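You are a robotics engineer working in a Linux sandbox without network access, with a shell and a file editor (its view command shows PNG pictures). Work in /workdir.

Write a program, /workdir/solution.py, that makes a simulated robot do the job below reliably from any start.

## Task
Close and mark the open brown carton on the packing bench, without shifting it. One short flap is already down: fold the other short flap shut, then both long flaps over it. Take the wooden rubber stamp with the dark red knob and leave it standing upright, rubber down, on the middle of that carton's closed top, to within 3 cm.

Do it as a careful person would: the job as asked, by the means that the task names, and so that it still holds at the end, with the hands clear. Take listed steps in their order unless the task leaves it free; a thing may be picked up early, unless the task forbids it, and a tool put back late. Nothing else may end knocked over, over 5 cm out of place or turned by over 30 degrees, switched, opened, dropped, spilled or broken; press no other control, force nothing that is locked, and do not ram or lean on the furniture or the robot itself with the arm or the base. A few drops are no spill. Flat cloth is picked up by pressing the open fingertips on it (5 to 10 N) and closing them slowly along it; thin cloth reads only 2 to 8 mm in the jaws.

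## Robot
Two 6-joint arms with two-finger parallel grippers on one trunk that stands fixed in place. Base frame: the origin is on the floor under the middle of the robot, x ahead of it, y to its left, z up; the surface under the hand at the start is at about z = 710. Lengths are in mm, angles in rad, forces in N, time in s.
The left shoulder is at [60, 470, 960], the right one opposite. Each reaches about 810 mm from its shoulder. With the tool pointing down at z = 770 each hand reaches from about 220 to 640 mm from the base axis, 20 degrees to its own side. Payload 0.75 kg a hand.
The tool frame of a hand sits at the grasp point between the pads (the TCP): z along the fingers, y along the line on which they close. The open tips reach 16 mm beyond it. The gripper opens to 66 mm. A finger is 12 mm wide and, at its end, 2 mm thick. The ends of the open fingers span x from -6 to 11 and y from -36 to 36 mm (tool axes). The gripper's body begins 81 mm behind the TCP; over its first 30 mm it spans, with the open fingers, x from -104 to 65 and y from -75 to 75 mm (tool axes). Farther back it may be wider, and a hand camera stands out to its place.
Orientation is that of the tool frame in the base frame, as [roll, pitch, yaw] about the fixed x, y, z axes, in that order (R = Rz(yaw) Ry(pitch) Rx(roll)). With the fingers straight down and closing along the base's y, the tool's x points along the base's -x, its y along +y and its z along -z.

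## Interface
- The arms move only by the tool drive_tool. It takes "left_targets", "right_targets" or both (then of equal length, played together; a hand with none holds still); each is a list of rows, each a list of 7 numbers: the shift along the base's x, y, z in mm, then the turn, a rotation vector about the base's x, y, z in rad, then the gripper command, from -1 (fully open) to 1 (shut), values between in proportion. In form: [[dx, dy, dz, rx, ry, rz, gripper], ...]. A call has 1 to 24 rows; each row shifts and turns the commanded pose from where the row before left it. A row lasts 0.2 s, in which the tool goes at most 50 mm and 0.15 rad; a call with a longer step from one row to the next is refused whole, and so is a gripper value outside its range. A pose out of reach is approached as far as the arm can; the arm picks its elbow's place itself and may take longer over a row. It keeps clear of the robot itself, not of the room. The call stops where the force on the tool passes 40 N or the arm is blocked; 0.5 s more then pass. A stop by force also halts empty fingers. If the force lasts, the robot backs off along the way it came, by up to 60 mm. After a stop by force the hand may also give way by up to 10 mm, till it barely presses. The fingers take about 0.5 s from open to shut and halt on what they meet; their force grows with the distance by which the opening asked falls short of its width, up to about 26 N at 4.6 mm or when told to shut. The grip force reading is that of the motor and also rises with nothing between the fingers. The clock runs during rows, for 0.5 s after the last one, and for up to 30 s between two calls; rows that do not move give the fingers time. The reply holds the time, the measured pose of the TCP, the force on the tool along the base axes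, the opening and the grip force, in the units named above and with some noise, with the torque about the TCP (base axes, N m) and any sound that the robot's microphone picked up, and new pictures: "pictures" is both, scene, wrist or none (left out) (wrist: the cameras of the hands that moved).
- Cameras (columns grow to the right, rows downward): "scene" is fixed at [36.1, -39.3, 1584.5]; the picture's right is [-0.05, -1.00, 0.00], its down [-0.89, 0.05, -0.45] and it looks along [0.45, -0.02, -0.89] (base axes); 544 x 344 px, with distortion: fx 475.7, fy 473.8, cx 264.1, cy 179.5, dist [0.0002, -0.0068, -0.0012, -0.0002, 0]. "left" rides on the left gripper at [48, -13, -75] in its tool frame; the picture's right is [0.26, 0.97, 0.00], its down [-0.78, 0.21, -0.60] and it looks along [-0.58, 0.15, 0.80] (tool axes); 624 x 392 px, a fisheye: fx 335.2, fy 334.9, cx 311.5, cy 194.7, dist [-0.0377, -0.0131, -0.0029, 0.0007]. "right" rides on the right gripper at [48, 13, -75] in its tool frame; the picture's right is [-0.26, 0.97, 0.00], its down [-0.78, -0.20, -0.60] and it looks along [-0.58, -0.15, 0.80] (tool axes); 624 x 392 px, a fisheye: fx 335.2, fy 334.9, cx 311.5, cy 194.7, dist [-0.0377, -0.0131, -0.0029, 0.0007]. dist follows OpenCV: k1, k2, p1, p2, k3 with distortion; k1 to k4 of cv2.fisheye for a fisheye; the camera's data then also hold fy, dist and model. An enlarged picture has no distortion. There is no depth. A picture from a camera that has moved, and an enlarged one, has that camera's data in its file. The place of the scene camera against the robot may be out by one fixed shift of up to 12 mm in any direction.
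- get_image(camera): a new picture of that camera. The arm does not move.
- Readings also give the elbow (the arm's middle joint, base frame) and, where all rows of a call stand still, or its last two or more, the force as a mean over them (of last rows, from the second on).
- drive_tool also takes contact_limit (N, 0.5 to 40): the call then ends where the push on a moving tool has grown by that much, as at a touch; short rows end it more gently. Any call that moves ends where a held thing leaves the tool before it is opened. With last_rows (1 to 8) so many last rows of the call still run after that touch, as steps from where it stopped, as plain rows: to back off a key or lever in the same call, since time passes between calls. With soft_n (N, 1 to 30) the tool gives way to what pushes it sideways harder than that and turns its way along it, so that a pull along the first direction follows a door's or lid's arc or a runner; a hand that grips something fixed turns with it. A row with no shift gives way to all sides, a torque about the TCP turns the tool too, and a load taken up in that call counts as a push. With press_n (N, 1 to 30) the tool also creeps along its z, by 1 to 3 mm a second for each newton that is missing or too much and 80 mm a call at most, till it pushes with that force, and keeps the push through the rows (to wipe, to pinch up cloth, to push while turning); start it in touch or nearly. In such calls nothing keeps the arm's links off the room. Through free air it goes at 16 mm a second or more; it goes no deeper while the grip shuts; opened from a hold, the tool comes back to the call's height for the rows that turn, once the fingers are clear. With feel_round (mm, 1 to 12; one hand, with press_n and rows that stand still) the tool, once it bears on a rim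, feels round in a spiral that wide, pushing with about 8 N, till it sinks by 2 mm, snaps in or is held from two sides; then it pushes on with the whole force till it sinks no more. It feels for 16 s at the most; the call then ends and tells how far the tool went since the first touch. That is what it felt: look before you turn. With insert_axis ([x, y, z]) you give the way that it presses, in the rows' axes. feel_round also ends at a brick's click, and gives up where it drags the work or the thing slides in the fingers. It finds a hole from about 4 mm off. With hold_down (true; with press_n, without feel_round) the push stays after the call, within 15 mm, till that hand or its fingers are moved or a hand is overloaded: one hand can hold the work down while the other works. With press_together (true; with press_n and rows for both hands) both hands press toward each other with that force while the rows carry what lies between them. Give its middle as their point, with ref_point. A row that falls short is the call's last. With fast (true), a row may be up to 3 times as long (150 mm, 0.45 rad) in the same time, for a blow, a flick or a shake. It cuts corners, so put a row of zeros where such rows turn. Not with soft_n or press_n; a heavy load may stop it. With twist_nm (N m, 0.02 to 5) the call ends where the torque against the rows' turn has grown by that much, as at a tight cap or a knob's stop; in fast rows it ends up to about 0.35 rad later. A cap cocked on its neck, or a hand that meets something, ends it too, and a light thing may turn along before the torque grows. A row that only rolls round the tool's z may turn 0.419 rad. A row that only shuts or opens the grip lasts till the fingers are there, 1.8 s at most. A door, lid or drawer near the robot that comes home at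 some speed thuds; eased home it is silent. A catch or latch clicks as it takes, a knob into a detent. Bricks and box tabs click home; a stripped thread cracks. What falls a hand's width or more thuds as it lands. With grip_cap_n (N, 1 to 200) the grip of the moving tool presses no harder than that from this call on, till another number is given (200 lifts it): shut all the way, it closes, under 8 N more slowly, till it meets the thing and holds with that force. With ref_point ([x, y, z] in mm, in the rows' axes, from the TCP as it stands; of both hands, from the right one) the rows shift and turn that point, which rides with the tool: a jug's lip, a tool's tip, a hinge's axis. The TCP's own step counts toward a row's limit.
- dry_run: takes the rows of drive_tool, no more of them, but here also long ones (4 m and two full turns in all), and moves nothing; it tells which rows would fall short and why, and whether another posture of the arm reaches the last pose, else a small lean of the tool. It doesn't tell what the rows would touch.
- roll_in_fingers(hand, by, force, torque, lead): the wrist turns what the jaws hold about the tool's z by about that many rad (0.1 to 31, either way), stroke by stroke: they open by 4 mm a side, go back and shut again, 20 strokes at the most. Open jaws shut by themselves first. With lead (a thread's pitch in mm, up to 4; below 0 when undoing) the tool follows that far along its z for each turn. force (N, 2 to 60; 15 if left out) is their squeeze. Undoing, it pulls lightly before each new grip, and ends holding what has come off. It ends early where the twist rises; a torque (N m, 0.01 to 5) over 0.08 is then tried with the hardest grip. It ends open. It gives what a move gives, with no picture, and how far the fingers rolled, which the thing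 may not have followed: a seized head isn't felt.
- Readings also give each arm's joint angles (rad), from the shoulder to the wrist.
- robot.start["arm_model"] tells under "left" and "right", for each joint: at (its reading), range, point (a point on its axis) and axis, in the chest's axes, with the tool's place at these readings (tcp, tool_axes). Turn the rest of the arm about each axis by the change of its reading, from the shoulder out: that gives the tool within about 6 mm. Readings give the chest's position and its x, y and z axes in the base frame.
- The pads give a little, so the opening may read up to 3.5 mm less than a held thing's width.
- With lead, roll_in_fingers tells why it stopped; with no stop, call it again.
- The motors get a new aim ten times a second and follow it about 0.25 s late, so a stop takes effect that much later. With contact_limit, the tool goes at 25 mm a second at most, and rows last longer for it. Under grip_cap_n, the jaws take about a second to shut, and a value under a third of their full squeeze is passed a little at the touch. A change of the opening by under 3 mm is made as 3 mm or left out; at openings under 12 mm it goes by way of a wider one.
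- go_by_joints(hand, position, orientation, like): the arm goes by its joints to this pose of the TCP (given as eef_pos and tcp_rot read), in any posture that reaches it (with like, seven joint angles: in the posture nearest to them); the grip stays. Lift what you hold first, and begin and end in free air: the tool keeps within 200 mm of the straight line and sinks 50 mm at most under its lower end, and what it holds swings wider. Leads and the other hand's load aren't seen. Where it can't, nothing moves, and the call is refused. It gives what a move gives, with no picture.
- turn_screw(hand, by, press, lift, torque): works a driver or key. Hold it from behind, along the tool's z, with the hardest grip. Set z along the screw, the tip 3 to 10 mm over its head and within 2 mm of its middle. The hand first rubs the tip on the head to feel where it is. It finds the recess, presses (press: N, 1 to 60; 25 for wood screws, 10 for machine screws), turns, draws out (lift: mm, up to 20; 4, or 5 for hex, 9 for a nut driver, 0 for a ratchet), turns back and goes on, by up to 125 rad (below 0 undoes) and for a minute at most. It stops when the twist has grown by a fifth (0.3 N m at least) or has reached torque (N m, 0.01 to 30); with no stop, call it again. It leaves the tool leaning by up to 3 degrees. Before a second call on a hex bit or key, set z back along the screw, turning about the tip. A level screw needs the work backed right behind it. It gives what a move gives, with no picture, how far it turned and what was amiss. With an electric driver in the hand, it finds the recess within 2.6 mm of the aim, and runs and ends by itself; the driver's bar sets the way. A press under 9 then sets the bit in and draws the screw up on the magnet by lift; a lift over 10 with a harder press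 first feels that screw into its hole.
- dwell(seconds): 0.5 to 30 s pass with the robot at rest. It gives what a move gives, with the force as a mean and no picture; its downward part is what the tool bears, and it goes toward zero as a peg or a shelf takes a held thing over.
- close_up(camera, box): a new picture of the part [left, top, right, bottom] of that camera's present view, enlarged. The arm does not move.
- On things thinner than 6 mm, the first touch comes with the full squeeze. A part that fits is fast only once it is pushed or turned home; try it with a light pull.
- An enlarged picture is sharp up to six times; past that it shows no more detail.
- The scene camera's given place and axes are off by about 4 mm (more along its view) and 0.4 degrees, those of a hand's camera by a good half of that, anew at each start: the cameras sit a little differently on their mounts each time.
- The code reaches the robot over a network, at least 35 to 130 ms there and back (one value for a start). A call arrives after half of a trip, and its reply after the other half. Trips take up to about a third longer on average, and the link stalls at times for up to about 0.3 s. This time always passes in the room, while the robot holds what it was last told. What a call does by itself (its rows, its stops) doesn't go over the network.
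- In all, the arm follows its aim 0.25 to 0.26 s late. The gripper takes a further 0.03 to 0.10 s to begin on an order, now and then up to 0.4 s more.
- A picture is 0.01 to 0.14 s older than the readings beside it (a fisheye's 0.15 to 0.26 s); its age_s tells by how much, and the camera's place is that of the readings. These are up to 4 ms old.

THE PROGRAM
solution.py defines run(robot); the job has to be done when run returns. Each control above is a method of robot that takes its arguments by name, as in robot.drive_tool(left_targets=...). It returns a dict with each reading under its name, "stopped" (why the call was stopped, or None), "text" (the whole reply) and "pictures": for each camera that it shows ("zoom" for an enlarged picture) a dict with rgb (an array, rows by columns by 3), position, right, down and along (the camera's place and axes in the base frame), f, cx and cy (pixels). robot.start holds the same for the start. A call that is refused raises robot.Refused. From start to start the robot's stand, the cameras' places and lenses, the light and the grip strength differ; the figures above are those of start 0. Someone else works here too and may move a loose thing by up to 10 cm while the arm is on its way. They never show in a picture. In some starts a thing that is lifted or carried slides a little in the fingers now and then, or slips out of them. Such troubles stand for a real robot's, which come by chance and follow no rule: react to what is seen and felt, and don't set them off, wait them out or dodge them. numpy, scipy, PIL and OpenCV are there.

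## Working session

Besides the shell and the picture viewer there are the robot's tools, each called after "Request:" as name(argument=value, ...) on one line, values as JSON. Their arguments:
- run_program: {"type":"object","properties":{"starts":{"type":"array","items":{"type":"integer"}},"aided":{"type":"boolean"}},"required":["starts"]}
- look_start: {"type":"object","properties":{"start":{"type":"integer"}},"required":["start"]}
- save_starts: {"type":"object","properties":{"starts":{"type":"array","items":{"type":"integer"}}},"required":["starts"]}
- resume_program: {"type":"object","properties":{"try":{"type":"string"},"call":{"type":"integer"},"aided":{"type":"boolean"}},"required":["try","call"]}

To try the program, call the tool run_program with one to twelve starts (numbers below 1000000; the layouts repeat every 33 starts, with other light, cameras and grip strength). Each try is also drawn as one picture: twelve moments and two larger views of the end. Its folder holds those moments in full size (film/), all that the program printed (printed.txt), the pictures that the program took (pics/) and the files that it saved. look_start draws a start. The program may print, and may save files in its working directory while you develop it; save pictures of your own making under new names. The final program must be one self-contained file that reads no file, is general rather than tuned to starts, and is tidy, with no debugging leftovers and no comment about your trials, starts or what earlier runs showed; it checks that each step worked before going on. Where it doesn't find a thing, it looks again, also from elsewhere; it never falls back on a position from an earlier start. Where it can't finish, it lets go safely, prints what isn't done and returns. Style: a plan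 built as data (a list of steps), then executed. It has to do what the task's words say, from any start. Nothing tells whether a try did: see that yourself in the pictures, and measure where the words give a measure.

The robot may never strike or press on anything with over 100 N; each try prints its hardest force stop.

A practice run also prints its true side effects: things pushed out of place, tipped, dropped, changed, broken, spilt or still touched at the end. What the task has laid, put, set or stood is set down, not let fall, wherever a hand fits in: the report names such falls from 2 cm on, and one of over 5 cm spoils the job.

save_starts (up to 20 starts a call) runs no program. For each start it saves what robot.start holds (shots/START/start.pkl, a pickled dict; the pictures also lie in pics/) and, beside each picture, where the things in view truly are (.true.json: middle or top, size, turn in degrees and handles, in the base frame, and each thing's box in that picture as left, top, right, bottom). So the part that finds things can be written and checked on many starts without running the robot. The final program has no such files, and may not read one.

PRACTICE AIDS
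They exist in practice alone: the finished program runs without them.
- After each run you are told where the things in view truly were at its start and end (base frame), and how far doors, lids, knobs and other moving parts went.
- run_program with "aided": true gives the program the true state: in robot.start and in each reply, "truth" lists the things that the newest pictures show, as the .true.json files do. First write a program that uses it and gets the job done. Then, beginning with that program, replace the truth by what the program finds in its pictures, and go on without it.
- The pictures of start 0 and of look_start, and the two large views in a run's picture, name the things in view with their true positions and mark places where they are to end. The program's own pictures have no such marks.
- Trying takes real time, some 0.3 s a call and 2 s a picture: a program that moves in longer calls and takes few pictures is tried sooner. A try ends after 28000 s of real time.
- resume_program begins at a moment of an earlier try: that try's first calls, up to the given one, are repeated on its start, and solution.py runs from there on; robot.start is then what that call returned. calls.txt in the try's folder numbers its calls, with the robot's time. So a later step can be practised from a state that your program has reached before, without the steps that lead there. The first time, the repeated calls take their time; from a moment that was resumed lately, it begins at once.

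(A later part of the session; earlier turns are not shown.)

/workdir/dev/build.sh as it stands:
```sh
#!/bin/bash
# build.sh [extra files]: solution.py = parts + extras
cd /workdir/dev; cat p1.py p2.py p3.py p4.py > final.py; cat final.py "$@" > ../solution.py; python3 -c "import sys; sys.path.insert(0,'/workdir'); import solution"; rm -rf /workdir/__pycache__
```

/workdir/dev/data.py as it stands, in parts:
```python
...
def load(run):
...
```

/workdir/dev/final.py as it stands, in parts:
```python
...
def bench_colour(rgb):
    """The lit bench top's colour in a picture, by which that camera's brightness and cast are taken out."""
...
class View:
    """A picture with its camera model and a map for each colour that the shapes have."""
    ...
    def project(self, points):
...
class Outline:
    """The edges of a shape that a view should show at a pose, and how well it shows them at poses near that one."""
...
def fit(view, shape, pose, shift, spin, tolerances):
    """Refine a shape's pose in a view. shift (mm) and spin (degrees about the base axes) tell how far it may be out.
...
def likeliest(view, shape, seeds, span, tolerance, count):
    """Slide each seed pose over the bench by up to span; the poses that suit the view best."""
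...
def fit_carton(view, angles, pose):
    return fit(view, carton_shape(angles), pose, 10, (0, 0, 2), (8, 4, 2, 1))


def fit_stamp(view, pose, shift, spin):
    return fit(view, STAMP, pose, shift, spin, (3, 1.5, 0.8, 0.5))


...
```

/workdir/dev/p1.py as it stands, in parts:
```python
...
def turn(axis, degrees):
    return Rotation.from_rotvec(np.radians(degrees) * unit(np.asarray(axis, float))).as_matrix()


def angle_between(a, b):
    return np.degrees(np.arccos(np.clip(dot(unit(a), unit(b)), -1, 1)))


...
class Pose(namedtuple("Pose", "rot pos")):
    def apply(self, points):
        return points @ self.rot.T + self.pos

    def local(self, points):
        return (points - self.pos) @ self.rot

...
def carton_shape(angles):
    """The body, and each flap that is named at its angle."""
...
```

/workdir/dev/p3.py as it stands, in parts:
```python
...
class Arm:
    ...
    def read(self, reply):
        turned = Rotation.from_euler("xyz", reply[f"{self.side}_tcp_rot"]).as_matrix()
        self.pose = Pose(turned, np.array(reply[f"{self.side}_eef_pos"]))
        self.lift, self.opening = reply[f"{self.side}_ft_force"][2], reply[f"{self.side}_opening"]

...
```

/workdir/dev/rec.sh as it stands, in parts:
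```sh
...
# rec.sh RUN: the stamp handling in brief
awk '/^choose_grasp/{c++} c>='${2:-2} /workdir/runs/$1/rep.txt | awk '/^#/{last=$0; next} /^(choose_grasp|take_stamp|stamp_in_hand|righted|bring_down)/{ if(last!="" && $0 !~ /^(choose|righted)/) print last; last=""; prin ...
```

```bash
cd /workdir; python3 dev/summ.py 013 | cut -c1-330; grep -n -B6 -A6 "out of reach" runs/013_start134/rep.txt | cut -c1-330
```

```text
130 C ['420.0, 51.0'] t187 Fmax 25 [('right', '-30', '44')] ['+3/10N', '-4/11N', '-1/10N', '+1/11N'] err [10.  1.] z881 tilt 0 miss [' [11.4 1.9 0. ]'] []
131 C ['420.0, 50.0'] t189 Fmax 24 [('right', '-30', '48')] ['+5/12N', '+1/11N', '+1/10N', '-2/10N'] err [12.  4.] z881 tilt 0 miss [' [10.6 4.5 0. ]'] []
132 C ['421.0, 1.0'] t158 Fmax 26 [('right', '-30', '40')] ['+3/11N', '+4/13N', '+7/10N', '+7/10N'] err [15. -2.] z881 tilt 0 miss [' [15.5 -3.3 0. ]'] []
133 C ['420.0, 100.0'] t198 Fmax 23 [('right', '-40', '52')] ['+4/10N', '-4/14N', '-1/10N', '-7/10N'] err [17. -4.] z881 tilt 0 miss [' [18. -5.3 0. ]'] []
134 C ['420.0, 50.0'] t383 Fmax 24 [('right', '-30', '48'), ('right', '130', '52'), ('right', '-80', '52'), ('left', '-50', '28')] ['+5/11N', '+3/10N', '+4/11N', '+0/9N', '+40/0N', '+48/-1N', '-3/6N', '-1/11N'] err [ 0. -1.] z881 tilt 0 miss [' [ 1.2 -2.6 0. ]'] ['bring_down TROUBLE the right arm was stopped: out of reach']
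135 C ['421.0, -1.0'] t181 Fmax 29 [('right', '-30', '36')] ['+2/9N', '+2/9N', '+9/12N', '+2/10N'] err [5. 3.] z881 tilt 0 miss [' [7.1 1.9 0. ]'] []
136 C ['420.0, 100.0'] t194 Fmax 26 [('right', '-40', '56')] ['+4/11N', '-1/13N', '-2/13N', '-3/10N'] err [-8. 14.] z881 tilt 0 miss [' [-7.3 13.6 0. ]'] []
137 C ['420.0, 50.0'] t192 Fmax 24 [('right', '-30', '48')] ['+4/9N', '-0/10N', '+2/10N', '+3/10N'] err [-7.  8.] z881 tilt 0 miss [' [-5.8 8.3 0. ]'] []
138 C ['420.0, 1.0'] t172 Fmax 25 [('right', '-30', '40')] ['-1/11N', '+0/12N', '+2/10N', '-1/11N'] err [5. 2.] z881 tilt 0 miss [' [5.4 1.6 0. ]'] []
139 C ['422.0, 98.0'] t185 Fmax 24 [('right', '-40', '52')] ['+4/10N', '+3/14N', '+1/12N', '+5/10N'] err [-1.  3.] z881 tilt 0 miss [' [-0.9 3.8 0. ]'] []
211-#134 r 20 t152 [430.2 52.2 946. ] F [-10.4 -15. 1.2] op 23.6 j [ 70. 38. 39. 126.]  b-90 f-90 l-90 r-90 C[420.0, 50.0]/-90 S[436.0, 45.0, 938.0]/-158/6
212-fit_stamp -> Fit([428.3 54.8 941.5] yaw -64 tilt 8 s1.09 m0.63 sh0.46)
213-fit_stamp -> Fit([428.2 54.4 941.1] yaw -64 tilt 9 s1.07 m0.62 sh0.46)
214-fit_stamp -> Fit([428.9 54.6 942.2] yaw -65 tilt 22 s0.98 m0.51 sh0.41)
215-stamp_in_hand  right Pose([ 0.2 -0.4 1.2] z[ 77. 5. -64.]) -> Pose([-1.6 -2.1 4.9] z[ 64. -19. -74.])
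216-righted right R(yaw -100 tilt 48 lean 80) Pose([-1.6 -2.1 4.9] z[ 64. -19. -74.]) [433.4 57.5 937. ] -> R(yaw -150 tilt 42 lean 51)
217:#136 r 7 t154 [431.5 52.7 926.3] F [ 4.3 5. -4.5] op 23.6 j [ 72. 11. 32. 175.]  b-90 f-90 l-90 r-90 C[420.0, 50.0]/-90 S[431.0, 46.0, 916.0]/177/17 right hand out of reach, approached as far as the arm can: row 5 (row 5: joint 6 at its end (1 is at the shoulder); short by 1.0 mm and 0.052 rad)
218:bring_down TROUBLE the right arm was stopped: out of reach
219-#137 r 2 t155 [431.4 53.6 952.7] F [-2.1 -0.7 -8.8] op 23.6 j [ 68. 10. 36. 175.]  b-90 f-90 l-90 r-90 C[420.0, 50.0]/-90 S[430.0, 47.0, 942.0]/178/17
220-#138 r 18 t159 [ 351.8 -199.3 986.1] F [-16.2 -5.9 -3.5] op 23.6 j [ 83. 40. 104. 54.]  b-90 f-90 l-90 r-90 C[420.0, 50.0]/-90 S[357.0, -198.0, 978.0]/-88/4
221-#139 r 1 t160 [ 352.1 -199.8 986.2] F [-12.4 -4.4 -1.8] op 23.6 j [ 82. 40. 104. 53.]  b-90 f-90 l-90 r-90 C[420.0, 50.0]/-90 S[357.0, -199.0, 978.0]/-88/4
222-#140 r 24 t166 [ 353.3 -201.1 850.4] F [4.9 1.6 4.6] op 23.6 j [90. 39. 88. 40.]  b-90 f-90 l-90 r-90 C[420.0, 50.0]/-90 S[361.0, -198.0, 840.0]/-89/3
223-#141 r 4 t167 [ 352.8 -201.6 826.7] F [2.6 0.8 5.1] op 23.6 j [90. 39. 86. 38.]  b-90 f-90 l-90 r-90 C[420.0, 50.0]/-90 S[361.0, -198.0, 816.0]/-89/3
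224-#142 r 1 t168 [ 352.6 -201.6 826.5] F [1.6 0.8 4.3] op 23.6 j [90. 39. 86. 38.]  b-90 f-90 l-90 r-90 C[420.0, 50.0]/-90 S[361.0, -198.0, 816.0]/-89/3
```

```bash
cd /workdir; awk '/^choose_grasp/{c++} c>=1' runs/013_start134/rep.txt | sed -E 's/b-?[0-9]+ f-?[0-9]+ l-?[0-9]+ r-?[0-9]+ C[^S]*//; s/\.0([],])/\1/g' | grep -v "^fit_\|^flap_" | cut -c1-170 | awk 'NR>18' | head -130
```

```text
#132 r 12 t147 [ 353.3 -200.8 924.9] F [-1.2 0.6 -9.1] op 23.6 j [87. 38. 96. 49.]  S[360, -199, 916]/-89/2
#133 r 1 t148 [ 353.8 -201. 936.7] F [-0.9 0.3 -8.1] op 23.6 j [86. 38. 97. 50.]  S[360, -200, 928]/-89/2
#134 r 20 t152 [430.2 52.2 946. ] F [-10.4 -15. 1.2] op 23.6 j [ 70. 38. 39. 126.]  S[436, 45, 938]/-158/6
stamp_in_hand  right Pose([ 0.2 -0.4 1.2] z[ 77. 5. -64.]) -> Pose([-1.6 -2.1 4.9] z[ 64. -19. -74.])
righted right R(yaw -100 tilt 48 lean 80) Pose([-1.6 -2.1 4.9] z[ 64. -19. -74.]) [433.4 57.5 937. ] -> R(yaw -150 tilt 42 lean 51)
#136 r 7 t154 [431.5 52.7 926.3] F [ 4.3 5. -4.5] op 23.6 j [ 72. 11. 32. 175.]  S[431, 46, 916]/177/17 right hand out of reach, approached as far as the arm can: row 5 (
bring_down TROUBLE the right arm was stopped: out of reach
#137 r 2 t155 [431.4 53.6 952.7] F [-2.1 -0.7 -8.8] op 23.6 j [ 68. 10. 36. 175.]  S[430, 47, 942]/178/17
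#138 r 18 t159 [ 351.8 -199.3 986.1] F [-16.2 -5.9 -3.5] op 23.6 j [ 83. 40. 104. 54.]  S[357, -198, 978]/-88/4
#139 r 1 t160 [ 352.1 -199.8 986.2] F [-12.4 -4.4 -1.8] op 23.6 j [ 82. 40. 104. 53.]  S[357, -199, 978]/-88/4
#140 r 24 t166 [ 353.3 -201.1 850.4] F [4.9 1.6 4.6] op 23.6 j [90. 39. 88. 40.]  S[361, -198, 840]/-89/3
#141 r 4 t167 [ 352.8 -201.6 826.7] F [2.6 0.8 5.1] op 23.6 j [90. 39. 86. 38.]  S[361, -198, 816]/-89/3
#142 r 1 t168 [ 352.6 -201.6 826.5] F [1.6 0.8 4.3] op 23.6 j [90. 39. 86. 38.]  S[361, -198, 816]/-89/3
#143 r 1 t168 [ 352.5 -201.7 824.2] F [2.4 1.2 4.5] op 23.6 j [90. 39. 86. 38.]  S[361, -198, 814]/-89/3
#144 r 1 t169 [ 352.3 -201.9 821.1] F [2.2 0.5 4.3] op 23.6 j [90. 39. 86. 38.]  S[361, -198, 811]/-89/3
#145 r 1 t170 [ 352.2 -202. 817.6] F [3.2 2. 4.4] op 23.6 j [90. 39. 85. 37.]  S[361, -199, 807]/-89/3
#146 r 1 t171 [ 352.1 -202. 815. ] F [2.1 0.5 4.6] op 23.6 j [90. 39. 85. 37.]  S[361, -199, 804]/-89/3
#147 r 1 t172 [ 351.3 -202.3 811.5] F [-1.3 -0.5 4.8] op 23.6 j [90. 39. 85. 37.]  S[360, -199, 801]/-89/3
#148 r 1 t172 [ 351.3 -202.4 808.4] F [-1.7 -1.5 5.4] op 23.6 j [90. 39. 85. 37.]  S[360, -199, 798]/-89/3
#149 r 1 t173 [ 350.7 -202.8 805. ] F [-6.1 -3.5 5.8] op 23.6 j [90. 39. 84. 37.]  S[359, -199, 794]/-89/3
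#150 r 1 t174 [ 350.1 -202.9 801.3] F [-7.8 -4. 4.4] op 23.6 j [90. 39. 84. 36.]  S[359, -200, 791]/-89/4
#151 r 1 t175 [ 350.2 -203.2 799. ] F [-6.6 -3.7 6. ] op 23.6 j [90. 39. 84. 36.]  S[359, -200, 788]/-89/3
#152 r 1 t176 [ 350.1 -203.1 796. ] F [-7.9 -3.7 5.3] op 23.6 j [90. 39. 83. 36.]  S[359, -200, 785]/-89/3
#153 r 1 t176 [ 350. -203.3 792.6] F [-7.6 -4.2 5.7] op 23.6 j [90. 39. 83. 36.]  S[359, -200, 782]/-89/3
#154 r 1 t177 [ 349.7 -203.3 789.6] F [-8. -4.7 5.1] op 23.6 j [90. 39. 83. 36.]  S[359, -200, 779]/-89/3
#155 r 1 t178 [ 349.4 -203.7 786.8] F [-8. -4. 5.3] op 23.6 j [90. 39. 83. 35.]  S[358, -200, 776]/-89/3
#156 r 1 t179 [ 348.8 -203.7 783.7] F [-12.1 -5.5 6.5] op 23.6 j [90. 39. 83. 35.]  S[358, -200, 773]/-89/4
#157 r 1 t179 [ 348.7 -203.7 780.9] F [-9.8 -6.1 4.8] op 23.6 j [90. 39. 82. 35.]  S[358, -200, 770]/-89/3
#158 r 1 t180 [ 349.1 -203.5 777.6] F [-9.6 -5.9 6.5] op 23.6 j [90. 39. 82. 35.]  S[358, -200, 766]/-89/3
#159 r 1 t181 [ 348.8 -203.7 774.5] F [-11.4 -5.4 7.2] op 23.6 j [90. 39. 82. 35.]  S[358, -200, 763]/-89/3
#160 r 1 t182 [ 349.1 -203.1 773.4] F [-11.6 -4.7 8.7] op 23.6 j [90. 39. 82. 35.]  S[358, -200, 762]/-89/3
#161 r 1 t182 [ 349.3 -203. 773.4] F [-7.8 -4.6 1.5] op 23.6 j [90. 39. 82. 35.]  S[359, -200, 762]/-89/3
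touches_near right 773.0 30 -> True
bring_down right Pose([ 352.8 -202.2 773. ] z[-64. 37. -68.]) -> True
#162 r 4 t184 [ 349.3 -202.9 773.4] F [-1.5 -1.3 1.2] op 66.0 j [90. 39. 82. 35.]  S[357, -199, 762]/-90/0
#163 r 9 t186 [ 383.2 -224.3 847.5] F [-2.9 -0.5 -7.7] op 66.0 j [80. 38. 98. 41.]  S[357, -199, 762]/-90/0
#164 r 7 t188 [ 389.6 -223.3 969.8] F [-1.7 0.2 -8.1] op 66.0 j [ 73. 41. 111. 52.]  S[357, -199, 762]/-90/0
reaches -> True
#166 r 9 t191 [ 251.7 -395.5 1057.9] F [8.8 3.4 7. ] op 66.0 j [116. 1. 95. 20.]  S[357, -199, 762]/-90/0
sight_carton  scene -> Fit([416.2 41.4 694.2] yaw -0 tilt 0 s0.73 m0.74 sh1.00)
#169 r 12 t194 [ 309.2 -72.1 1011.2] F [ -7.3 -13.7 -4.1] op 66.0 j [86. -1. 67. 3.]  S[357, -199, 762]/-90/0
sight_carton  right -> Fit([433.8 57.3 701.1] yaw -0 tilt 0 s0.71 m0.79 sh0.99)
stamp_miss   -> None
survey  right -> None
reaches -> True
#173 r 10 t198 [ 252.1 -394.5 1058. ] F [10. 4. 4.4] op 66.0 j [116. 1. 94. 20.]  S[357, -199, 762]/-90/0
sight_stamp  scene -> Fit([ 351.8 -205.6 775.8] yaw 180 tilt 2 s1.18 m0.63 sh1.00)
choose_grasp  Pose([ 351.8 -205.6 775.8] z[ 3. 1. 100.])  -> right R(yaw 130 tilt 52 lean -50) R(yaw -150 tilt 52 lean 30) R(yaw -100 tilt 180 lean 0)
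reaches -> True
#177 r 24 t206 [ 314.8 -157.9 910.7] F [1.7 4. 6.1] op 66.0 j [ 90. -45. 94. -47.]  S[357, -199, 762]/-90/0
#178 r 2 t207 [ 314.7 -157.8 909.9] F [1.3 2.6 4.9] op 66.0 j [ 90. -45. 94. -47.]  S[357, -199, 762]/-90/0
#180 r 8 t210 [ 341.5 -168.1 816.3] F [ -7.2 -12.7 5.5] op 66.0 j [ 91. -47. 84. -41.]  S[357, -199, 762]/-90/0
#181 r 1 t210 [ 346. -163.4 815.2] F [ -6.3 -14.6 5.4] op 66.0 j [ 89. -47. 83. -42.]  S[357, -199, 762]/-90/0
#182 r 1 t211 [ 346.2 -163.1 815.2] F [ -6.3 -12.7 3.9] op 66.0 j [ 89. -47. 83. -42.]  S[357, -199, 762]/-90/0
#184 r 4 t213 [ 370.2 -185.5 798. ] F [0.7 4.7 4.2] op 66.0 j [ 92. -50. 79. -41.]  S[357, -199, 762]/-90/0
#185 r 1 t214 [ 369.6 -189. 795.7] F [1.9 6. 1.7] op 66.0 j [ 93. -50. 79. -40.]  S[357, -199, 762]/-90/0
#186 r 1 t214 [ 369.5 -189.2 795.5] F [1.4 6.1 2.2] op 66.0 j [ 93. -50. 79. -40.]  S[357, -199, 762]/-90/0
#188 r 1 t215 [ 369.5 -189.4 795.4] F [ 2. 1.7 -0.1] op 66.0 j [ 93. -50. 79. -40.]  S[357, -199, 762]/-90/0
#189 r 1 t216 [ 366.6 -188.2 795.4] F [-0.6 -4.7 1.1] op 66.0 j [ 93. -50. 79. -40.]  S[357, -199, 762]/-90/0
#190 r 1 t217 [ 366.5 -188.2 795.4] F [-3.3 -8.4 4.4] op 66.0 j [ 93. -50. 79. -40.]  S[357, -199, 762]/-90/0
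#191 r 1 t218 [ 366.4 -188.4 795.7] F [-0.6 -3.1 -1.5] op 66.0 j [ 93. -50. 79. -40.]  S[357, -199, 762]/-90/0
#192 r 4 t220 [ 366. -188.8 795.9] F [ 0.1 -3.7 0.6] op 25.5 j [ 93. -50. 79. -40.]  S[357, -200, 762]/-90/0
take_stamp  right R(yaw 130 tilt 52 lean -50) Pose([ 351.8 -205.6 775.8] z[ 3. 1. 100.]) -> Pose([ 368.8 -188.5 786. ] z[ 0. 2. 100.])
#193 r 11 t222 [ 366.5 -185.9 949.1] F [-0.9 -2.4 -8.4] op 25.5 j [ 89. -49. 93. -57.]  S[359, -196, 913]/-88/1
#194 r 1 t223 [ 366.6 -185.9 949.9] F [-0.6 -1.4 -8.8] op 25.5 j [ 89. -49. 94. -57.]  S[359, -195, 914]/-88/1
#195 r 19 t228 [432. 57.1 958.8] F [ -9.8 -16.6 0.4] op 25.5 j [ 74. -53. 34. -113.]  S[435, 49, 930]/-8/6
stamp_in_hand  right Pose([-7.2 -2.6 6.9] z[ 82. 1. -58.]) -> Pose([-6.8 -2.5 10.7] z[ 81. 7. -59.])
righted right R(yaw -150 tilt 52 lean 30) Pose([-6.8 -2.5 10.7] z[ 81. 7. -59.]) [433.8 57.3 937. ] -> R(yaw -150 tilt 52 lean 30)
#197 r 1 t229 [432.1 57.2 958.9] F [ -8.1 -14.9 0. ] op 25.5 j [ 74. -53. 34. -113.]  S[435, 49, 931]/-8/6
#198 r 1 t230 [432.1 55.7 955.8] F [3.2 8.3 3.4] op 25.5 j [ 75. -53. 33. -112.]  S[435, 47, 927]/-8/6
#199 r 1 t230 [432.5 52.9 951.2] F [ 6.6 13.3 -0.3] op 25.5 j [ 75. -53. 33. -112.]  S[436, 44, 923]/-8/6
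#200 r 2 t231 [431.3 52.2 949.4] F [ 4.2 9.3 -4.8] op 25.5 j [ 75. -52. 34. -113.]  S[434, 43, 921]/-8/5
#201 r 2 t232 [431.1 51.4 951.9] F [-0.6 -1.8 -9.9] op 25.5 j [ 75. -50. 35. -116.]  S[433, 42, 924]/-8/5
#202 r 5 t234 [432.6 52.3 951.4] F [4.2 9.5 3.3] op 25.5 j [ 76. -55. 33. -111.]  S[436, 43, 923]/-8/6
#203 r 1 t235 [432.4 51.6 949.8] F [4. 7.1 3.4] op 25.5 j [ 76. -56. 32. -109.]  S[436, 43, 921]/-8/6
#204 r 1 t236 [432.3 52.1 950. ] F [2.3 4. 6. ] op 25.5 j [ 77. -56. 32. -109.]  S[436, 43, 921]/-8/6
#205 r 1 t236 [431.4 52. 948. ] F [ 0.6 -0.1 0.5] op 25.5 j [ 77. -56. 32. -109.]  S[435, 43, 920]/-8/6
touches_near right 908.0290560738101 30 -> False
bring_down right Pose([431.4 52.9 908. ] z[ 68. 39. -62.]) -> False
#206 r 2 t237 [430.2 51.2 954.2] F [ 1.2 -1. -9.2] op 25.5 j [ 75. -50. 35. -116.]  S[433, 42, 926]/-8/5
#207 r 17 t241 [ 367.1 -182.4 974.5] F [ 8.2 16.6 -4.1] op 25.5 j [ 87. -51. 98. -61.]  S[361, -194, 938]/-87/4
#208 r 1 t242 [ 366.9 -183.2 974.7] F [ 7. 15. -3.6] op 25.5 j [ 87. -51. 98. -61.]  S[361, -194, 938]/-87/4
#209 r 1 t243 [ 365.5 -189. 975.8] F [ 6.1 17.3 -1.5] op 25.5 j [ 88. -51. 98. -60.]  S[359, -200, 939]/-87/4
#210 r 24 t248 [ 364.4 -192.1 849.8] F [-0.5 0.4 4. ] op 25.5 j [ 94. -51. 85. -45.]  S[357, -204, 815]/-89/3
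#211 r 1 t249 [ 365. -190.9 848.5] F [ -6.5 -13.1 2. ] op 25.5 j [ 94. -51. 85. -45.]  S[357, -203, 814]/-89/3
#212 r 1 t250 [ 364.7 -191.4 845.8] F [ -6.1 -11.5 3.9] op 25.5 j [ 94. -51. 85. -45.]  S[357, -204, 811]/-89/3
#213 r 1 t251 [ 364.6 -191.7 843.8] F [ -5.5 -10.7 4.8] op 25.5 j [ 94. -51. 85. -45.]  S[357, -204, 809]/-89/4
#214 r 1 t251 [ 364.7 -191.3 843.9] F [ -4.3 -10.9 -0.7] op 25.5 j [ 93. -51. 85. -45.]  S[357, -204, 809]/-89/4
touches_near right 795.7 30 -> False
bring_down right Pose([ 366.4 -188.4 795.7] z[ 52. -64. -57.]) -> False
#215 r 4 t253 [ 365.1 -190.9 845.5] F [-2.8 -9.8 0.8] op 65.5 j [ 93. -51. 85. -45.]  S[373, -216, 762]/-94/0
#216 r 9 t255 [ 332.2 -152.9 914.3] F [-0.4 -2.8 -7.6] op 65.5 j [ 84. -50. 100. -53.]  S[373, -216, 762]/-94/0
#217 r 3 t256 [ 331.5 -149.9 972.3] F [ 0.9 -2.1 -8.3] op 65.5 j [ 80. -51. 105. -60.]  S[373, -216, 762]/-94/0
reaches -> True
#219 r 21 t261 [ 252.8 -397.3 1057.8] F [8.4 4. 7.2] op 65.5 j [116. 0. 95. 19.]  S[373, -216, 762]/-94/0
sight_carton  scene -> Fit([416.2 41.5 694.8] yaw -0 tilt 0 s0.72 m0.74 sh1.00)
#222 r 12 t265 [ 310.8 -73.2 1010. ] F [ -7.1 -13.6 -3.2] op 65.5 j [86. -2. 67. 3.]  S[373, -216, 762]/-94/0
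sight_carton  right -> Fit([434.1 56.9 701. ] yaw -0 tilt 0 s0.72 m0.79 sh0.99)
stamp_miss   -> None
survey  right -> None
reaches -> True
#226 r 10 t268 [ 253.8 -395.5 1058.4] F [9.3 3.9 3.9] op 65.5 j [116. 1. 94. 19.]  S[373, -216, 762]/-94/0
sight_stamp  scene -> Fit([ 364.8 -220.3 781.9] yaw -4 tilt 2 s1.12 m0.62 sh1.00)
choose_grasp  Pose([ 364.8 -220.3 781.9] z[ -2. 3. 100.])  -> right R(yaw -80 tilt 52 lean 100) R(yaw -100 tilt 52 lean 80) R(yaw 160 tilt 180 lean 0)
reaches -> True
#230 r 19 t276 [ 376. -277.6 914.9] F [ 3.8 -2.3 5.8] op 65.5 j [119. 60. 70. 50.]  S[373, -216, 762]/-94/0
#232 r 11 t279 [ 356.8 -248.8 796.9] F [ 5. -1.3 4. ] op 65.5 j [124. 74. 59. 29.]  S[373, -216, 762]/-94/0
#233 r 1 t280 [ 355.6 -247.3 795.9] F [ 5.2 -1.2 3.3] op 65.5 j [124. 74. 59. 29.]  S[373, -216, 762]/-94/0
#234 r 1 t281 [ 355.2 -247.5 795.2] F [3.3 0.3 3.7] op 65.5 j [124. 74. 59. 29.]  S[373, -216, 762]/-94/0
#235 r 1 t281 [ 355.1 -247.6 795.1] F [3.5 1.4 3.5] op 65.5 j [124. 74. 59. 29.]  S[373, -216, 762]/-94/0
#236 r 1 t282 [ 355. -247.9 794.9] F [-1.7 -0.2 5.9] op 65.5 j [124. 74. 59. 29.]  S[373, -216, 762]/-94/0
#237 r 1 t283 [ 354.7 -248.2 794.9] F [0.9 0.9 2.9] op 65.5 j [124. 74. 58. 29.]  S[373, -216, 762]/-94/0
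#239 r 4 t285 [ 347.3 -212.4 782.1] F [-7.5 -3.4 7.4] op 65.5 j [123. 80. 56. 28.]  S[373, -216, 762]/-94/0
#240 r 1 t285 [ 351. -207.9 781.3] F [-8.8 -4.6 7.9] op 65.5 j [122. 80. 56. 29.]  S[373, -216, 762]/-94/0
#241 r 1 t286 [ 352. -207.7 781.4] F [-8.6 -4.5 6.6] op 65.5 j [122. 80. 56. 29.]  S[373, -216, 762]/-94/0
#243 r 1 t287 [ 351.2 -207.7 779.3] F [-7.7 -4.6 7.3] op 65.5 j [122. 80. 56. 29.]  S[373, -216, 762]/-94/0
#244 r 1 t288 [ 351.1 -207.9 776.3] F [-7.9 -4. 7.4] op 65.5 j [122. 80. 56. 28.]  S[373, -216, 762]/-94/0
#245 r 4 t290 [ 353.2 -207.6 775.9] F [-4.4 -1.7 6.8] op 24.0 j [122. 81. 55. 28.]  S[371, -216, 762]/-94/2
take_stamp  right R(yaw -80 tilt 52 lean 100) Pose([ 364.8 -220.3 781.9] z[ -2. 3. 100.]) -> Pose([ 353.6 -206.3 774.8] z[-1. 12. 99.])
#246 r 13 t293 [ 353.6 -206.3 951.6] F [-2.5 1.1 -8.8] op 24.0 j [118. 63. 65. 63.]  S[366, -211, 944]/-93/2
#247 r 1 t294 [ 354. -206.5 953.1] F [-2.6 1.7 -9.5] op 24.0 j [118. 63. 66. 63.]  S[367, -211, 946]/-93/2
#248 r 21 t298 [432.5 55.2 956.7] F [-13. -14.9 0. ] op 24.0 j [ 74. 53. 35. 111.]  S[442, 45, 949]/-111/2
stamp_in_hand  right Pose([-0.2 0.6 1.6] z[ 88. 1. -47.]) -> Pose([-1.6 -1.3 4.4] z[ 86. -2. -51.])
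righted right R(yaw -100 tilt 52 lean 80) Pose([-1.6 -1.3 4.4] z[ 86. -2. -51.]) [434.1 56.9 937. ] -> R(yaw -100 tilt 52 lean 80)
#250 r 1 t300 [432.7 55.4 956.9] F [-10.7 -13.7 0.8] op 24.0 j [ 74. 53. 35. 111.]  S[442, 46, 949]/-111/2
#251 r 3 t301 [434.1 57.2 950.1] F [2.8 3.2 5.3] op 24.0 j [ 74. 55. 34. 108.]  S[444, 47, 942]/-111/1
#252 r 1 t302 [433.1 56. 946.9] F [3.3 4.2 4.1] op 24.0 j [ 75. 56. 34. 107.]  S[443, 46, 939]/-111/1
#253 r 1 t302 [433. 55.8 944.3] F [2.6 3.2 4.3] op 24.0 j [ 75. 57. 34. 106.]  S[443, 46, 936]/-111/1
#254 r 1 t303 [432.8 55.4 941.7] F [3. 2.9 5.5] op 24.0 j [ 76. 58. 33. 106.]  S[443, 45, 934]/-111/1
#255 r 1 t304 [433.4 55.9 938.6] F [2. 1.8 5.3] op 24.0 j [ 76. 58. 33. 105.]  S[444, 46, 931]/-111/1
```

```bash
cd /workdir; sed -n 134,140p runs/013_start134/calls.txt; cat > solution.py <<'E'
import numpy as np
from scipy.spatial.transform import Rotation as R
def hand_axes(yaw, tilt, lean):
    t=lambda a,d:R.from_rotvec(np.radians(d)*np.array(a,float)).as_matrix()
    return t([0,0,1], lean) @ t([0, 1, 0], -tilt) @ t([0,0,1], yaw - lean) @ np.diag([-1.0, 1.0, -1.0])
def show(tag,r):
    print(tag,r['time'],r['right_eef_pos'],r['right_tcp_rot'],np.degrees(r['right_joint angles']).round(1).tolist(),r['right_ft_force'],[l for l in r['text'].split('\n') if 'reach' in l or 'allow' in l])
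def run(robot):
    Z=[[0,0,0,0,0,0,1]]*3
    show('start',robot.drive_tool(right_targets=Z,pictures='none'))
    v=np.array([0,0,-0.12])
    for i in range(8):
        r=robot.drive_tool(right_targets=[[0,0,0,*v,1]],pictures='none'); show('turn',r)
    show('rest',robot.drive_tool(right_targets=Z,pictures='none'))
    for i in range(4):
        r=robot.drive_tool(right_targets=[[0,0,0,*(-v),1]]*2,pictures='none'); show('back',r)
    r=robot.drive_tool(right_targets=[[0,0,0,*v,1]]*9,pictures='none'); show('turn9',r)
    show('rest',robot.drive_tool(right_targets=Z,pictures='none'))
    r=robot.drive_tool(right_targets=[[0,0,0,*(-v),1]]*6,pictures='none'); show('back6',r)
    r=robot.go_by_joints(hand='right',position=r['right_eef_pos'],orientation=r['right_tcp_rot'],like=r['right_joint angles']); show('gbj',r)
    show('rest',robot.drive_tool(right_targets=Z,pictures='none'))
E
```

```text
134 152.3 s drive_tool
135 152.4 s get_image
136 154.2 s drive_tool
137 155.2 s drive_tool
138 159.3 s drive_tool
139 160.1 s drive_tool
140 165.5 s drive_tool
```

Request:
resume_program(try="013_start134", call=135)

```text
start 134: the program ran to its end; ended at 173 s after 19 calls; force stops 0; side effects: stamp is still touched; stamp does not stay where it was left; picture: runs/014_start134/film.png
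truly, at the start (base frame, mm): packing carton right flap middle [420.0, -34.0, 866.0], turned to 5.0 degrees (shut -90.0, open 60.0); packing carton back flap middle [479.0, 50.0, 870.0], turned to 4.0 degrees (shut -90.0, open 60.0); packing carton front flap middle [360.0, 50.0, 870.0], turned to 6.0 degrees (shut -90.0, open 60.0); rubber stamp middle [364.0, -198.0, 761.0], turned -90.0 degrees; packing carton middle [420.0, 50.0, 773.0], turned -90.0 degrees; packing carton left flap middle [420.0, 103.0, 837.0], turned to -90.0 degrees (shut -90.0, open 60.0); ink pad middle [400.0, -198.0, 718.0], turned -90.0 degrees; jar candle middle [420.0, 50.0, 761.0], turned -90.0 degrees
truly, at the end (base frame, mm): packing carton right flap middle [421.0, -3.0, 838.0], turned to -90.0 degrees (shut -90.0, open 60.0); packing carton back flap middle [449.0, 50.0, 842.0], turned to -90.0 degrees (shut -90.0, open 60.0); packing carton front flap middle [391.0, 50.0, 842.0], turned to -90.0 degrees (shut -90.0, open 60.0); rubber stamp middle [442.0, 41.0, 933.0], turned -140.0 degrees; packing carton middle [420.0, 50.0, 774.0], turned -90.0 degrees; packing carton left flap middle [420.0, 104.0, 838.0], turned to -90.0 degrees (shut -90.0, open 60.0); jar candle middle [420.0, 50.0, 761.0], turned -90.0 degrees; ink pad middle [400.0, -198.0, 718.0], turned -90.0 degrees; small carton middle [821.0, 35.0, 755.0], turned -91.0 degrees; small carton middle [820.0, -77.0, 755.0], turned -91.0 degrees
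truly, parts that move: packing carton right flap turns from -90 (shut) to 60 (open) degrees: 5 at the start, -90 to 5 on the way, -90 at the end; packing carton back flap turns from -90 (shut) to 60 (open) degrees: 4 at the start, -90 to 4.1 on the way, -90 at the end; packing carton front flap turns from -90 (shut) to 60 (open) degrees: 6 at the start, -90 to 6 on the way, -90 at the end; packing carton left flap turns from -90 (shut) to 60 (open) degrees: -90 at the start, -90 to -90 on the way, -90 at the end; sheet end turns from -120 (shut) to 120 (open) degrees: 0 at the start, 0 to 0 on the way, 0 at the end
-2.2] ['right hand out of reach, approached as far as the arm can: row 1 (row 1: joint 6 at its end (1 is at the shoulder); short by 1.0 mm and 0.122 rad)', "right joints allow a turn about the tool's z of: [0.0, -6.109]"]
turn 159.8 [435.2, 50.4, 923.8] [-3.122, -0.778, 0.951] [53.7, 35.0, 0.0, 75.7, 4.0, 24.8, 175.7] [9.7, 15.2, -3.6] ['right hand out of reach, approached as far as the arm can: row 1 (row 1: joint 6 at its end (1 is at the shoulder); short by 1.0 mm and 0.122 rad)', "right joints allow a turn about the tool's z of: [0.0, -6.109]"]
rest 161.0 [435.3, 50.3, 924.1] [-3.122, -0.778, 0.951] [53.7, 34.9, 0.0, 75.7, 4.0, 24.8, 175.7] [9.6, 13.7, -4.6] ["right joints allow a turn about the tool's z of: [0.0, -6.109]"]
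back 162.0 [435.1, 49.0, 935.3] [-3.116, -0.796, 1.183] [49.7, 34.9, 0.0, 74.0, 29.0, 30.6, 141.5] [-9.2, -9.0, -3.5] ["right joints allow a turn about the tool's z of: [0.524, -5.411]"]
back 162.9 [435.6, 48.7, 945.1] [-3.112, -0.814, 1.415] [46.2, 37.4, 0.0, 68.0, 41.1, 42.3, 121.1] [-16.1, -14.5, -1.5] ["right joints allow a turn about the tool's z of: [0.873, -5.061]"]
back 163.9 [435.7, 48.8, 945.2] [-3.098, -0.815, 1.644] [43.5, 43.5, 0.0, 57.0, 44.7, 57.0, 110.5] [-19.8, -15.9, -2.4] ["right joints allow a turn about the tool's z of: [1.047, -4.887]"]
back 164.9 [437.1, 49.9, 944.3] [-3.095, -0.817, 1.883] [41.8, 53.8, 0.0, 37.8, 45.3, 74.3, 105.4] [-23.2, -19.6, -3.5] ["right joints allow a turn about the tool's z of: [1.222, -4.887]"]
turn9 167.5 [439.0, 48.1, 923.8] [-3.11, -0.78, 0.932] [53.2, 35.0, 0.0, 75.7, 4.6, 24.7, 175.6] [12.1, 16.0, -2.4] ['right hand out of reach, approached as far as the arm can: row 9 (row 9: joint 6 at its end (1 is at the shoulder); short by 1.0 mm and 0.122 rad)', "right joints allow a turn about the tool's z of: [0.0, -6.109]"]
rest 168.7 [438.2, 48.2, 924.5] [-3.105, -0.78, 0.929] [53.2, 34.9, 0.0, 75.8, 5.0, 24.7, 175.4] [13.1, 17.6, -3.1] ["right joints allow a turn about the tool's z of: [0.0, -6.109]"]
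back6 170.6 [436.7, 48.6, 944.5] [-3.091, -0.815, 1.639] [43.3, 43.8, 0.0, 56.7, 44.9, 57.4, 110.5] [-15.9, -13.1, -1.9] ["right joints allow a turn about the tool's z of: [1.047, -4.887]"]
gbj 171.4 [436.9, 48.1, 939.0] [-3.087, -0.808, 1.642] [43.3, 44.2, 0.0, 56.7, 44.8, 57.4, 110.2] [1.6, 0.8, 3.8] []
rest 172.6 [436.6, 47.9, 938.3] [-3.086, -0.808, 1.641] [43.3, 44.3, 0.0, 56.8, 44.8, 57.4, 110.2] [0.8, 0.2, 3.4] ["right joints allow a turn about the tool's z of: [1.047, -4.887]"]
```

```bash
cd /workdir/dev; ./build.sh harness.py; cat > t16.py <<'E'
import pickle,glob,re,sys,numpy as np,cv2,final as S
from scipy.spatial.transform import Rotation as R
np.set_printoptions(precision=1,suppress=True,linewidth=200)
tiles=[]
for d in sorted(glob.glob('../runs/013_start*')+glob.glob('../runs/011_start*')+glob.glob('../runs/010_start*')):
    L=pickle.load(open(d+'/log.pkl','rb'))
    bench={c:S.bench_colour(p['rgb']) for c,p in L[0]['pics'].items()}
    for e in L:
        if e['tag']!='stamp_in_hand': continue
        cam=[c for c in e['pics'] if c in('left','right')][0]; rd=e['read']
        tool=S.Pose(R.from_euler('xyz',rd[cam+'_tcp_rot']).as_matrix(),np.array(rd[cam+'_eef_pos']))
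        v=S.View(e['pics'][cam],bench[cam],tool,rd[cam+'_opening']); t=e['truth']['rubber stamp']
        g=S.Pose(S.turn(S.UP,t['yaw']+90),tool.pos)
        tight=S.fit(v,S.STAMP,g,4,(0.5,0.5,6),(3,1.5,.8,.5))
        loose=[S.fit_stamp(v,S.Pose(S.turn(tool.rot[:,1],s)@g.rot,g.pos),4,6) for s in(0,-18,18)]
        b=max(loose,key=lambda f:f.score)
        print(d[8:],cam[0],'true tilt %2.0f'%t['tilt'],'tight %.2f t%2.0f'%(tight.score,S.angle_between(tight.seen.rot[:,2],S.UP)),'loose %.2f t%2.0f'%(b.score,S.angle_between(b.seen.rot[:,2],S.UP)),'gain %.2f'%(b.score-tight.score),'sh %.2f'%b.share,tool.local(tight.seen.pos),tool.local(b.seen.pos))
        if '134' in d or '133' in d:
            im=cv2.resize(e['pics'][cam]['rgb'],None,fx=1,fy=1)
            for f,c in((tight,(0,255,0)),(b,(0,0,255))):
                o=S.Outline(v,S.STAMP,f.seen)
                for p in v.project(f.seen.apply(o.points)): cv2.circle(im,tuple(int(x) for x in p),1,c,-1)
            tiles.append(im)
while len(tiles)%2: tiles.append(tiles[0]*0)
cv2.imwrite('v.png',np.vstack([np.hstack(tiles[i:i+2]) for i in range(0,min(len(tiles),4),2)])[...,::-1])
E
python3 t16.py
```

```text
010_start100 r true tilt  3 tight 1.03 t 5 loose 1.03 t 5 gain 0.00 sh 0.49 [-0.7 -0.1  1.9] [-0.7 -0.1  1.8]
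010_start103 r true tilt  5 tight 1.09 t 5 loose 1.09 t 5 gain 0.00 sh 0.60 [-0.1 -0.5 -0.1] [-0.3 -0.6 -0. ]
010_start106 r true tilt  2 tight 0.98 t 2 loose 0.98 t 2 gain 0.00 sh 0.46 [-1.1 -0.3  0.8] [-1.6  0.4  0.7]
010_start109 r true tilt  5 tight 1.02 t 4 loose 1.02 t 4 gain 0.00 sh 0.70 [-1.4 -5.2  1.9] [-1.1 -5.4  1.9]
010_start112 r true tilt  0 tight 1.03 t 3 loose 1.03 t 3 gain 0.00 sh 0.47 [-0.8  2.5  1.9] [-0.8  2.4  2. ]
010_start113 r true tilt  2 tight 0.97 t11 loose 1.24 t38 gain 0.27 sh 0.29 [-0.2  1.4  3. ] [0.9 1.4 1.1]
010_start115 r true tilt  2 tight 1.10 t 1 loose 1.15 t 2 gain 0.05 sh 0.55 [ -2.2  -1.3 -22.8] [ -0.3  -1.3 -25.3]
010_start116 r true tilt  3 tight 1.09 t 9 loose 1.29 t21 gain 0.20 sh 0.40 [-0.5 -1.8  1.6] [-0.5 -1.7  1.4]
011_start120 r true tilt  4 tight 1.11 t11 loose 1.11 t11 gain -0.00 sh 0.52 [-2.1 -1.4  9.6] [-2.2 -1.3  9.7]
011_start121 r true tilt  4 tight 1.03 t 5 loose 1.11 t16 gain 0.09 sh 0.45 [0.7 1.7 3.1] [0.6 1.5 3.5]
011_start123 r true tilt  2 tight 1.10 t 3 loose 1.10 t 3 gain 0.00 sh 0.48 [ 0.3 -1.4 -1.2] [ 0.3 -1.4 -1.1]
011_start124 r true tilt  9 tight 1.01 t10 loose 1.00 t10 gain -0.01 sh 0.65 [-0.1 -3.2 20. ] [-0.2 -3.2 20.1]
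011_start127 r true tilt 12 tight 1.01 t11 loose 1.02 t11 gain 0.01 sh 0.73 [-0.7  2.   3.3] [-1.3  1.7  3.5]
013_start130 r true tilt  1 tight 1.08 t 4 loose 1.08 t 4 gain -0.00 sh 0.55 [-2.1 -4.1  1. ] [-2.1 -4.1  1. ]
013_start131 r true tilt  3 tight 1.13 t 2 loose 1.13 t 3 gain 0.00 sh 0.41 [ 0.8 -0.3  2.1] [ 0.8 -0.3  2.1]
013_start132 r true tilt  3 tight 1.26 t 1 loose 1.27 t 4 gain 0.01 sh 0.39 [-0.5 -2.4  0.8] [-0.7 -2.4  1.1]
013_start133 r true tilt  3 tight 0.97 t 4 loose 1.04 t 6 gain 0.07 sh 0.49 [-1.9 -1.8  4.1] [-1.4 -1.7  2.9]
013_start134 r true tilt  6 tight 1.07 t12 loose 1.09 t11 gain 0.02 sh 0.46 [-1.6 -2.1  4.9] [-1.5 -2.1  4.9]
013_start134 r true tilt  6 tight 1.11 t 3 loose 1.12 t 3 gain 0.01 sh 0.60 [-6.7 -2.5 10.5] [-6.5 -2.5 10.3]
013_start134 r true tilt  2 tight 1.03 t 5 loose 1.08 t13 gain 0.05 sh 0.38 [-1.5 -1.4  4.2] [-2.2 -1.6  5.6]
013_start134 l true tilt  2 tight 1.07 t10 loose 1.07 t10 gain 0.00 sh 0.79 [1.7 3.3 1.8] [1.6 3.3 1.8]
013_start135 r true tilt  3 tight 1.28 t 4 loose 1.40 t11 gain 0.12 sh 0.31 [-0.3 -2.   1.4] [-0.6 -1.9  1.9]
013_start136 r true tilt  5 tight 1.08 t 5 loose 1.08 t 5 gain 0.00 sh 0.50 [-0.6 -1.   4.9] [-0.6 -0.9  4.8]
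013_start137 r true tilt  4 tight 1.11 t10 loose 1.26 t25 gain 0.15 sh 0.37 [ 0.1 -0.  -0.3] [ 0.2 -0.  -0.6]
013_start138 r true tilt  3 tight 1.22 t 3 loose 1.36 t36 gain 0.14 sh 0.26 [ 0.6  0.3 -0. ] [ 0.6  0.3 -0.1]
013_start139 r true tilt  7 tight 1.10 t 4 loose 1.10 t 4 gain 0.00 sh 0.48 [-0.9 -1.1  0.6] [-0.9 -1.1  0.6]
```

View /workdir/dev/v.png

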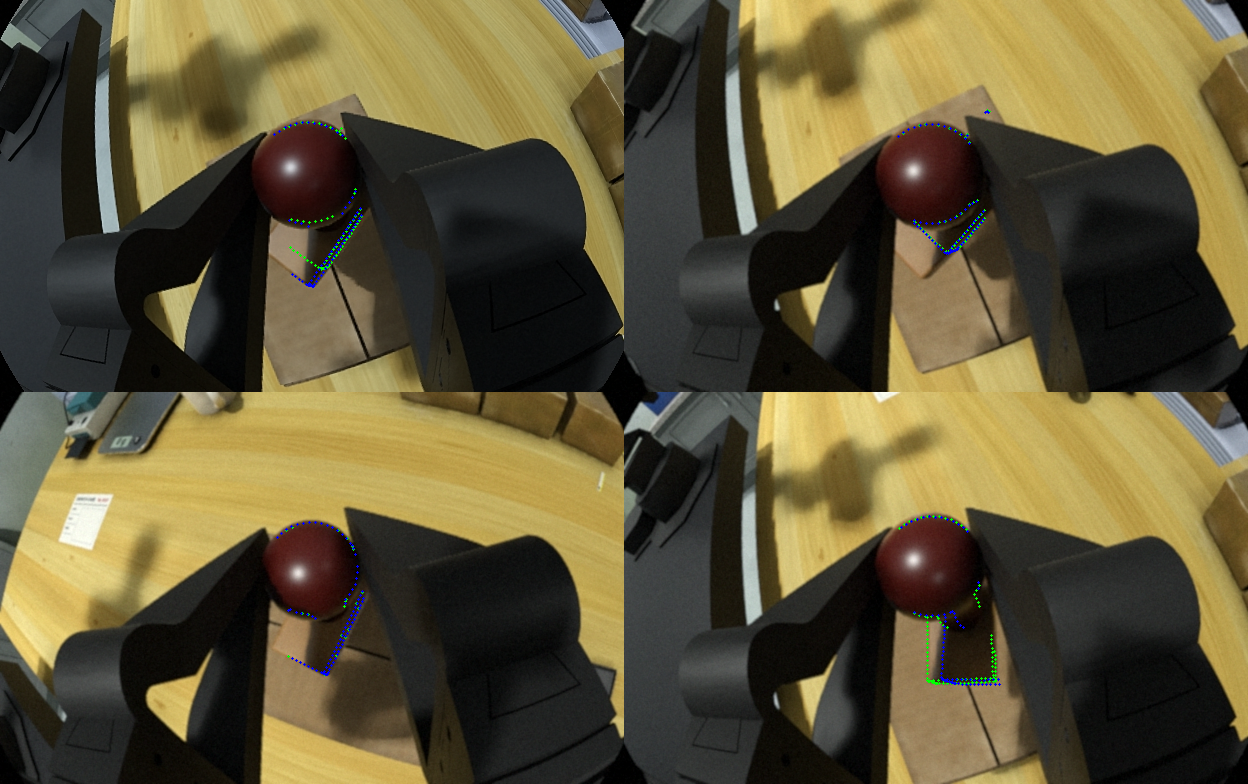

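```bash
cd /workdir/dev; cat > t17.py <<'E'
import pickle,glob,re,sys,numpy as np,cv2,final as S
from scipy.spatial.transform import Rotation as R
np.set_printoptions(precision=0,suppress=True,linewidth=200)
tiles=[]
ang=dict.fromkeys(S.FLAPS,-90.); shape=S.carton_shape(ang)
for d in sorted(glob.glob('../runs/013_start*')+glob.glob('../runs/011_start*')+glob.glob('../runs/010_start*')):
    L=pickle.load(open(d+'/log.pkl','rb'))
    rep=open(d+'/rep.txt').read().split('\n')
    prior=[];last=None
    for l in rep:
        m=re.match(r'sight_carton +(left|right) -> Fit\(\[([^]]*)\] yaw (\S+)',l)
        if m: last=S.Pose(S.turn(S.UP,float(m.group(3))),np.array([float(x) for x in m.group(2).split()]))
        if l.startswith('stamp_in_hand'): prior.append(last)
    bench={c:S.bench_colour(p['rgb']) for c,p in L[0]['pics'].items()}
    for e,c0 in zip([e for e in L if e['tag']=='stamp_in_hand'],prior):
        cam=[c for c in e['pics'] if c in('left','right')][0]; rd=e['read']
        tool=S.Pose(R.from_euler('xyz',rd[cam+'_tcp_rot']).as_matrix(),np.array(rd[cam+'_eef_pos']))
        v=S.View(e['pics'][cam],bench[cam],tool,rd[cam+'_opening']); t=e['truth']['rubber stamp']; c=e['truth']['packing carton']
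        knob=S.fit(v,S.STAMP,S.Pose(S.turn(S.UP,t['yaw']+90),tool.pos),4,(0.5,0.5,6),(3,1.5,.8,.5)).seen.pos
        true=np.array(t['centre'])+[0,0,24]-[c['centre'][0],c['centre'][1],710]
        g=S.likeliest(v,shape,[c0],110,9,1)
        f=S.fit_carton(v,ang,g[0] if g else c0)
        print(d[8:],cam[0],'g',(g[0].pos-c0.pos)[:2] if g else None,'m%.2f s%.2f sh%.2f'%(f.match,f.score,f.share),'prior err',c0.local(knob)-true,'fit err',f.seen.local(knob)-true,'pose',f.pose.local(knob)-true)
        if d[-3:] in sys.argv[1:]:
            im=e['pics'][cam]['rgb'].copy(); o=S.Outline(v,shape,f.seen)
            for p in v.project(f.seen.apply(o.points)): cv2.circle(im,tuple(int(x) for x in p),1,(0,255,0),-1)
            tiles.append(im)
while len(tiles)%2: tiles.append(tiles[0]*0)
if tiles: cv2.imwrite('v.png',np.vstack([np.hstack(tiles[i:i+2]) for i in range(0,min(len(tiles),4),2)])[...,::-1])
E
python3 t17.py 132 133 135 136
```

```text
010_start100 r g [16. -3.] m0.56 s0.56 sh0.52 prior err [-11.   6.  -5.] fit err [-2.  8. -1.] pose [-2.  8. -1.]
010_start103 r g None m0.58 s0.87 sh0.25 prior err [ 6. -9.  0.] fit err [ 4. -2.  0.] pose [ 4. -2.  0.]
010_start106 r g [-3.  3.] m0.77 s0.64 sh0.52 prior err [-1.  6.  0.] fit err [ 1.  3. -1.] pose [ 1.  3. -1.]
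010_start109 r g None m0.48 s0.69 sh0.10 prior err [-5.  3. -2.] fit err [-20.   2.  12.] pose [-20.   2.  12.]
010_start112 r g [22. -9.] m0.61 s0.56 sh0.48 prior err [-0. -6. -5.] fit err [-5. -3. -3.] pose [-5. -3. -3.]
010_start113 r g [-3. -9.] m0.70 s0.62 sh0.51 prior err [-5.  2. -5.] fit err [ 4.  5. -3.] pose [ 4.  5. -3.]
010_start115 r g None m0.45 s0.68 sh0.16 prior err [ 3. -4. -2.] fit err [  2. -15.  -3.] pose [  3. -17.  -5.]
010_start116 r g [ -3. -16.] m0.76 s0.80 sh0.56 prior err [-8. -8. -6.] fit err [ 4.  4. -2.] pose [ 4.  4. -2.]
011_start120 r g None m0.52 s0.36 sh0.16 prior err [ 15. -11.  -6.] fit err [ 9. -1.  4.] pose [9. 0. 5.]
011_start121 r g None m0.77 s0.79 sh0.29 prior err [ 8. -9. -3.] fit err [-3. -1. -5.] pose [-3. -1. -5.]
011_start123 r g None m0.78 s0.89 sh0.26 prior err [-2. -7. -3.] fit err [-6. -6. -3.] pose [-6. -6. -3.]
011_start124 r g None m0.05 s0.23 sh0.26 prior err [-10.  28.  22.] fit err [-21.  36.  18.] pose [-21.  37.  18.]
011_start127 r g None m0.24 s0.48 sh0.22 prior err [-5. -4. -1.] fit err [ -1.  -2. -27.] pose [ -0.  -2. -27.]
013_start130 r g [-9.  3.] m0.78 s0.81 sh0.69 prior err [-8.  0. -1.] fit err [-2.  7. -1.] pose [-2.  7. -1.]
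013_start131 r g [-9. -9.] m0.73 s0.73 sh0.55 prior err [-10.  -3.  -5.] fit err [-0.  6. -3.] pose [-0.  6. -3.]
013_start132 r g [-9.  3.] m0.69 s0.72 sh0.71 prior err [-1. -0.  4.] fit err [ 2.  7. -2.] pose [ 2.  8. -2.]
013_start133 r g [16. -3.] m0.67 s0.60 sh0.49 prior err [-16.   5.  -9.] fit err [-3. 25. -3.] pose [-3. 26. -2.]
013_start134 r g [-16.  -9.] m0.59 s0.55 sh0.53 prior err [-21.   3. -12.] fit err [ 5. 12. -3.] pose [ 5. 12. -3.]
013_start134 r g None m0.43 s0.60 sh0.29 prior err [-14.   5.   2.] fit err [-11. -15. -29.] pose [-11. -15. -29.]
013_start134 r g [16. -3.] m0.42 s0.43 sh0.46 prior err [-25.   6. -11.] fit err [-16.  12.  -5.] pose [-17.  12.  -5.]
013_start134 l g None m0.58 s0.81 sh0.23 prior err [-1. -1. -1.] fit err [-4. -6. -1.] pose [-4. -6. -1.]
013_start135 r g [-3.  3.] m0.65 s0.68 sh0.73 prior err [-5. -2.  3.] fit err [-2.  5.  0.] pose [-2.  6.  0.]
013_start136 r g [16. -9.] m0.58 s0.58 sh0.32 prior err [  8. -16.  -2.] fit err [-10.  -8.  -6.] pose [-10.  -8.  -6.]
013_start137 r g [10. -3.] m0.73 s0.83 sh0.45 prior err [ 8. -8.  1.] fit err [-2.  6. -2.] pose [-2.  6. -2.]
013_start138 r g [-3. -3.] m0.76 s0.76 sh0.70 prior err [-3. -2. -0.] fit err [2. 9. 0.] pose [2. 9. 0.]
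013_start139 r g [ 3. -3.] m0.73 s0.69 sh0.47 prior err [ 3. -1.  1.] fit err [-1. 11.  1.] pose [-1. 11.  1.]
```

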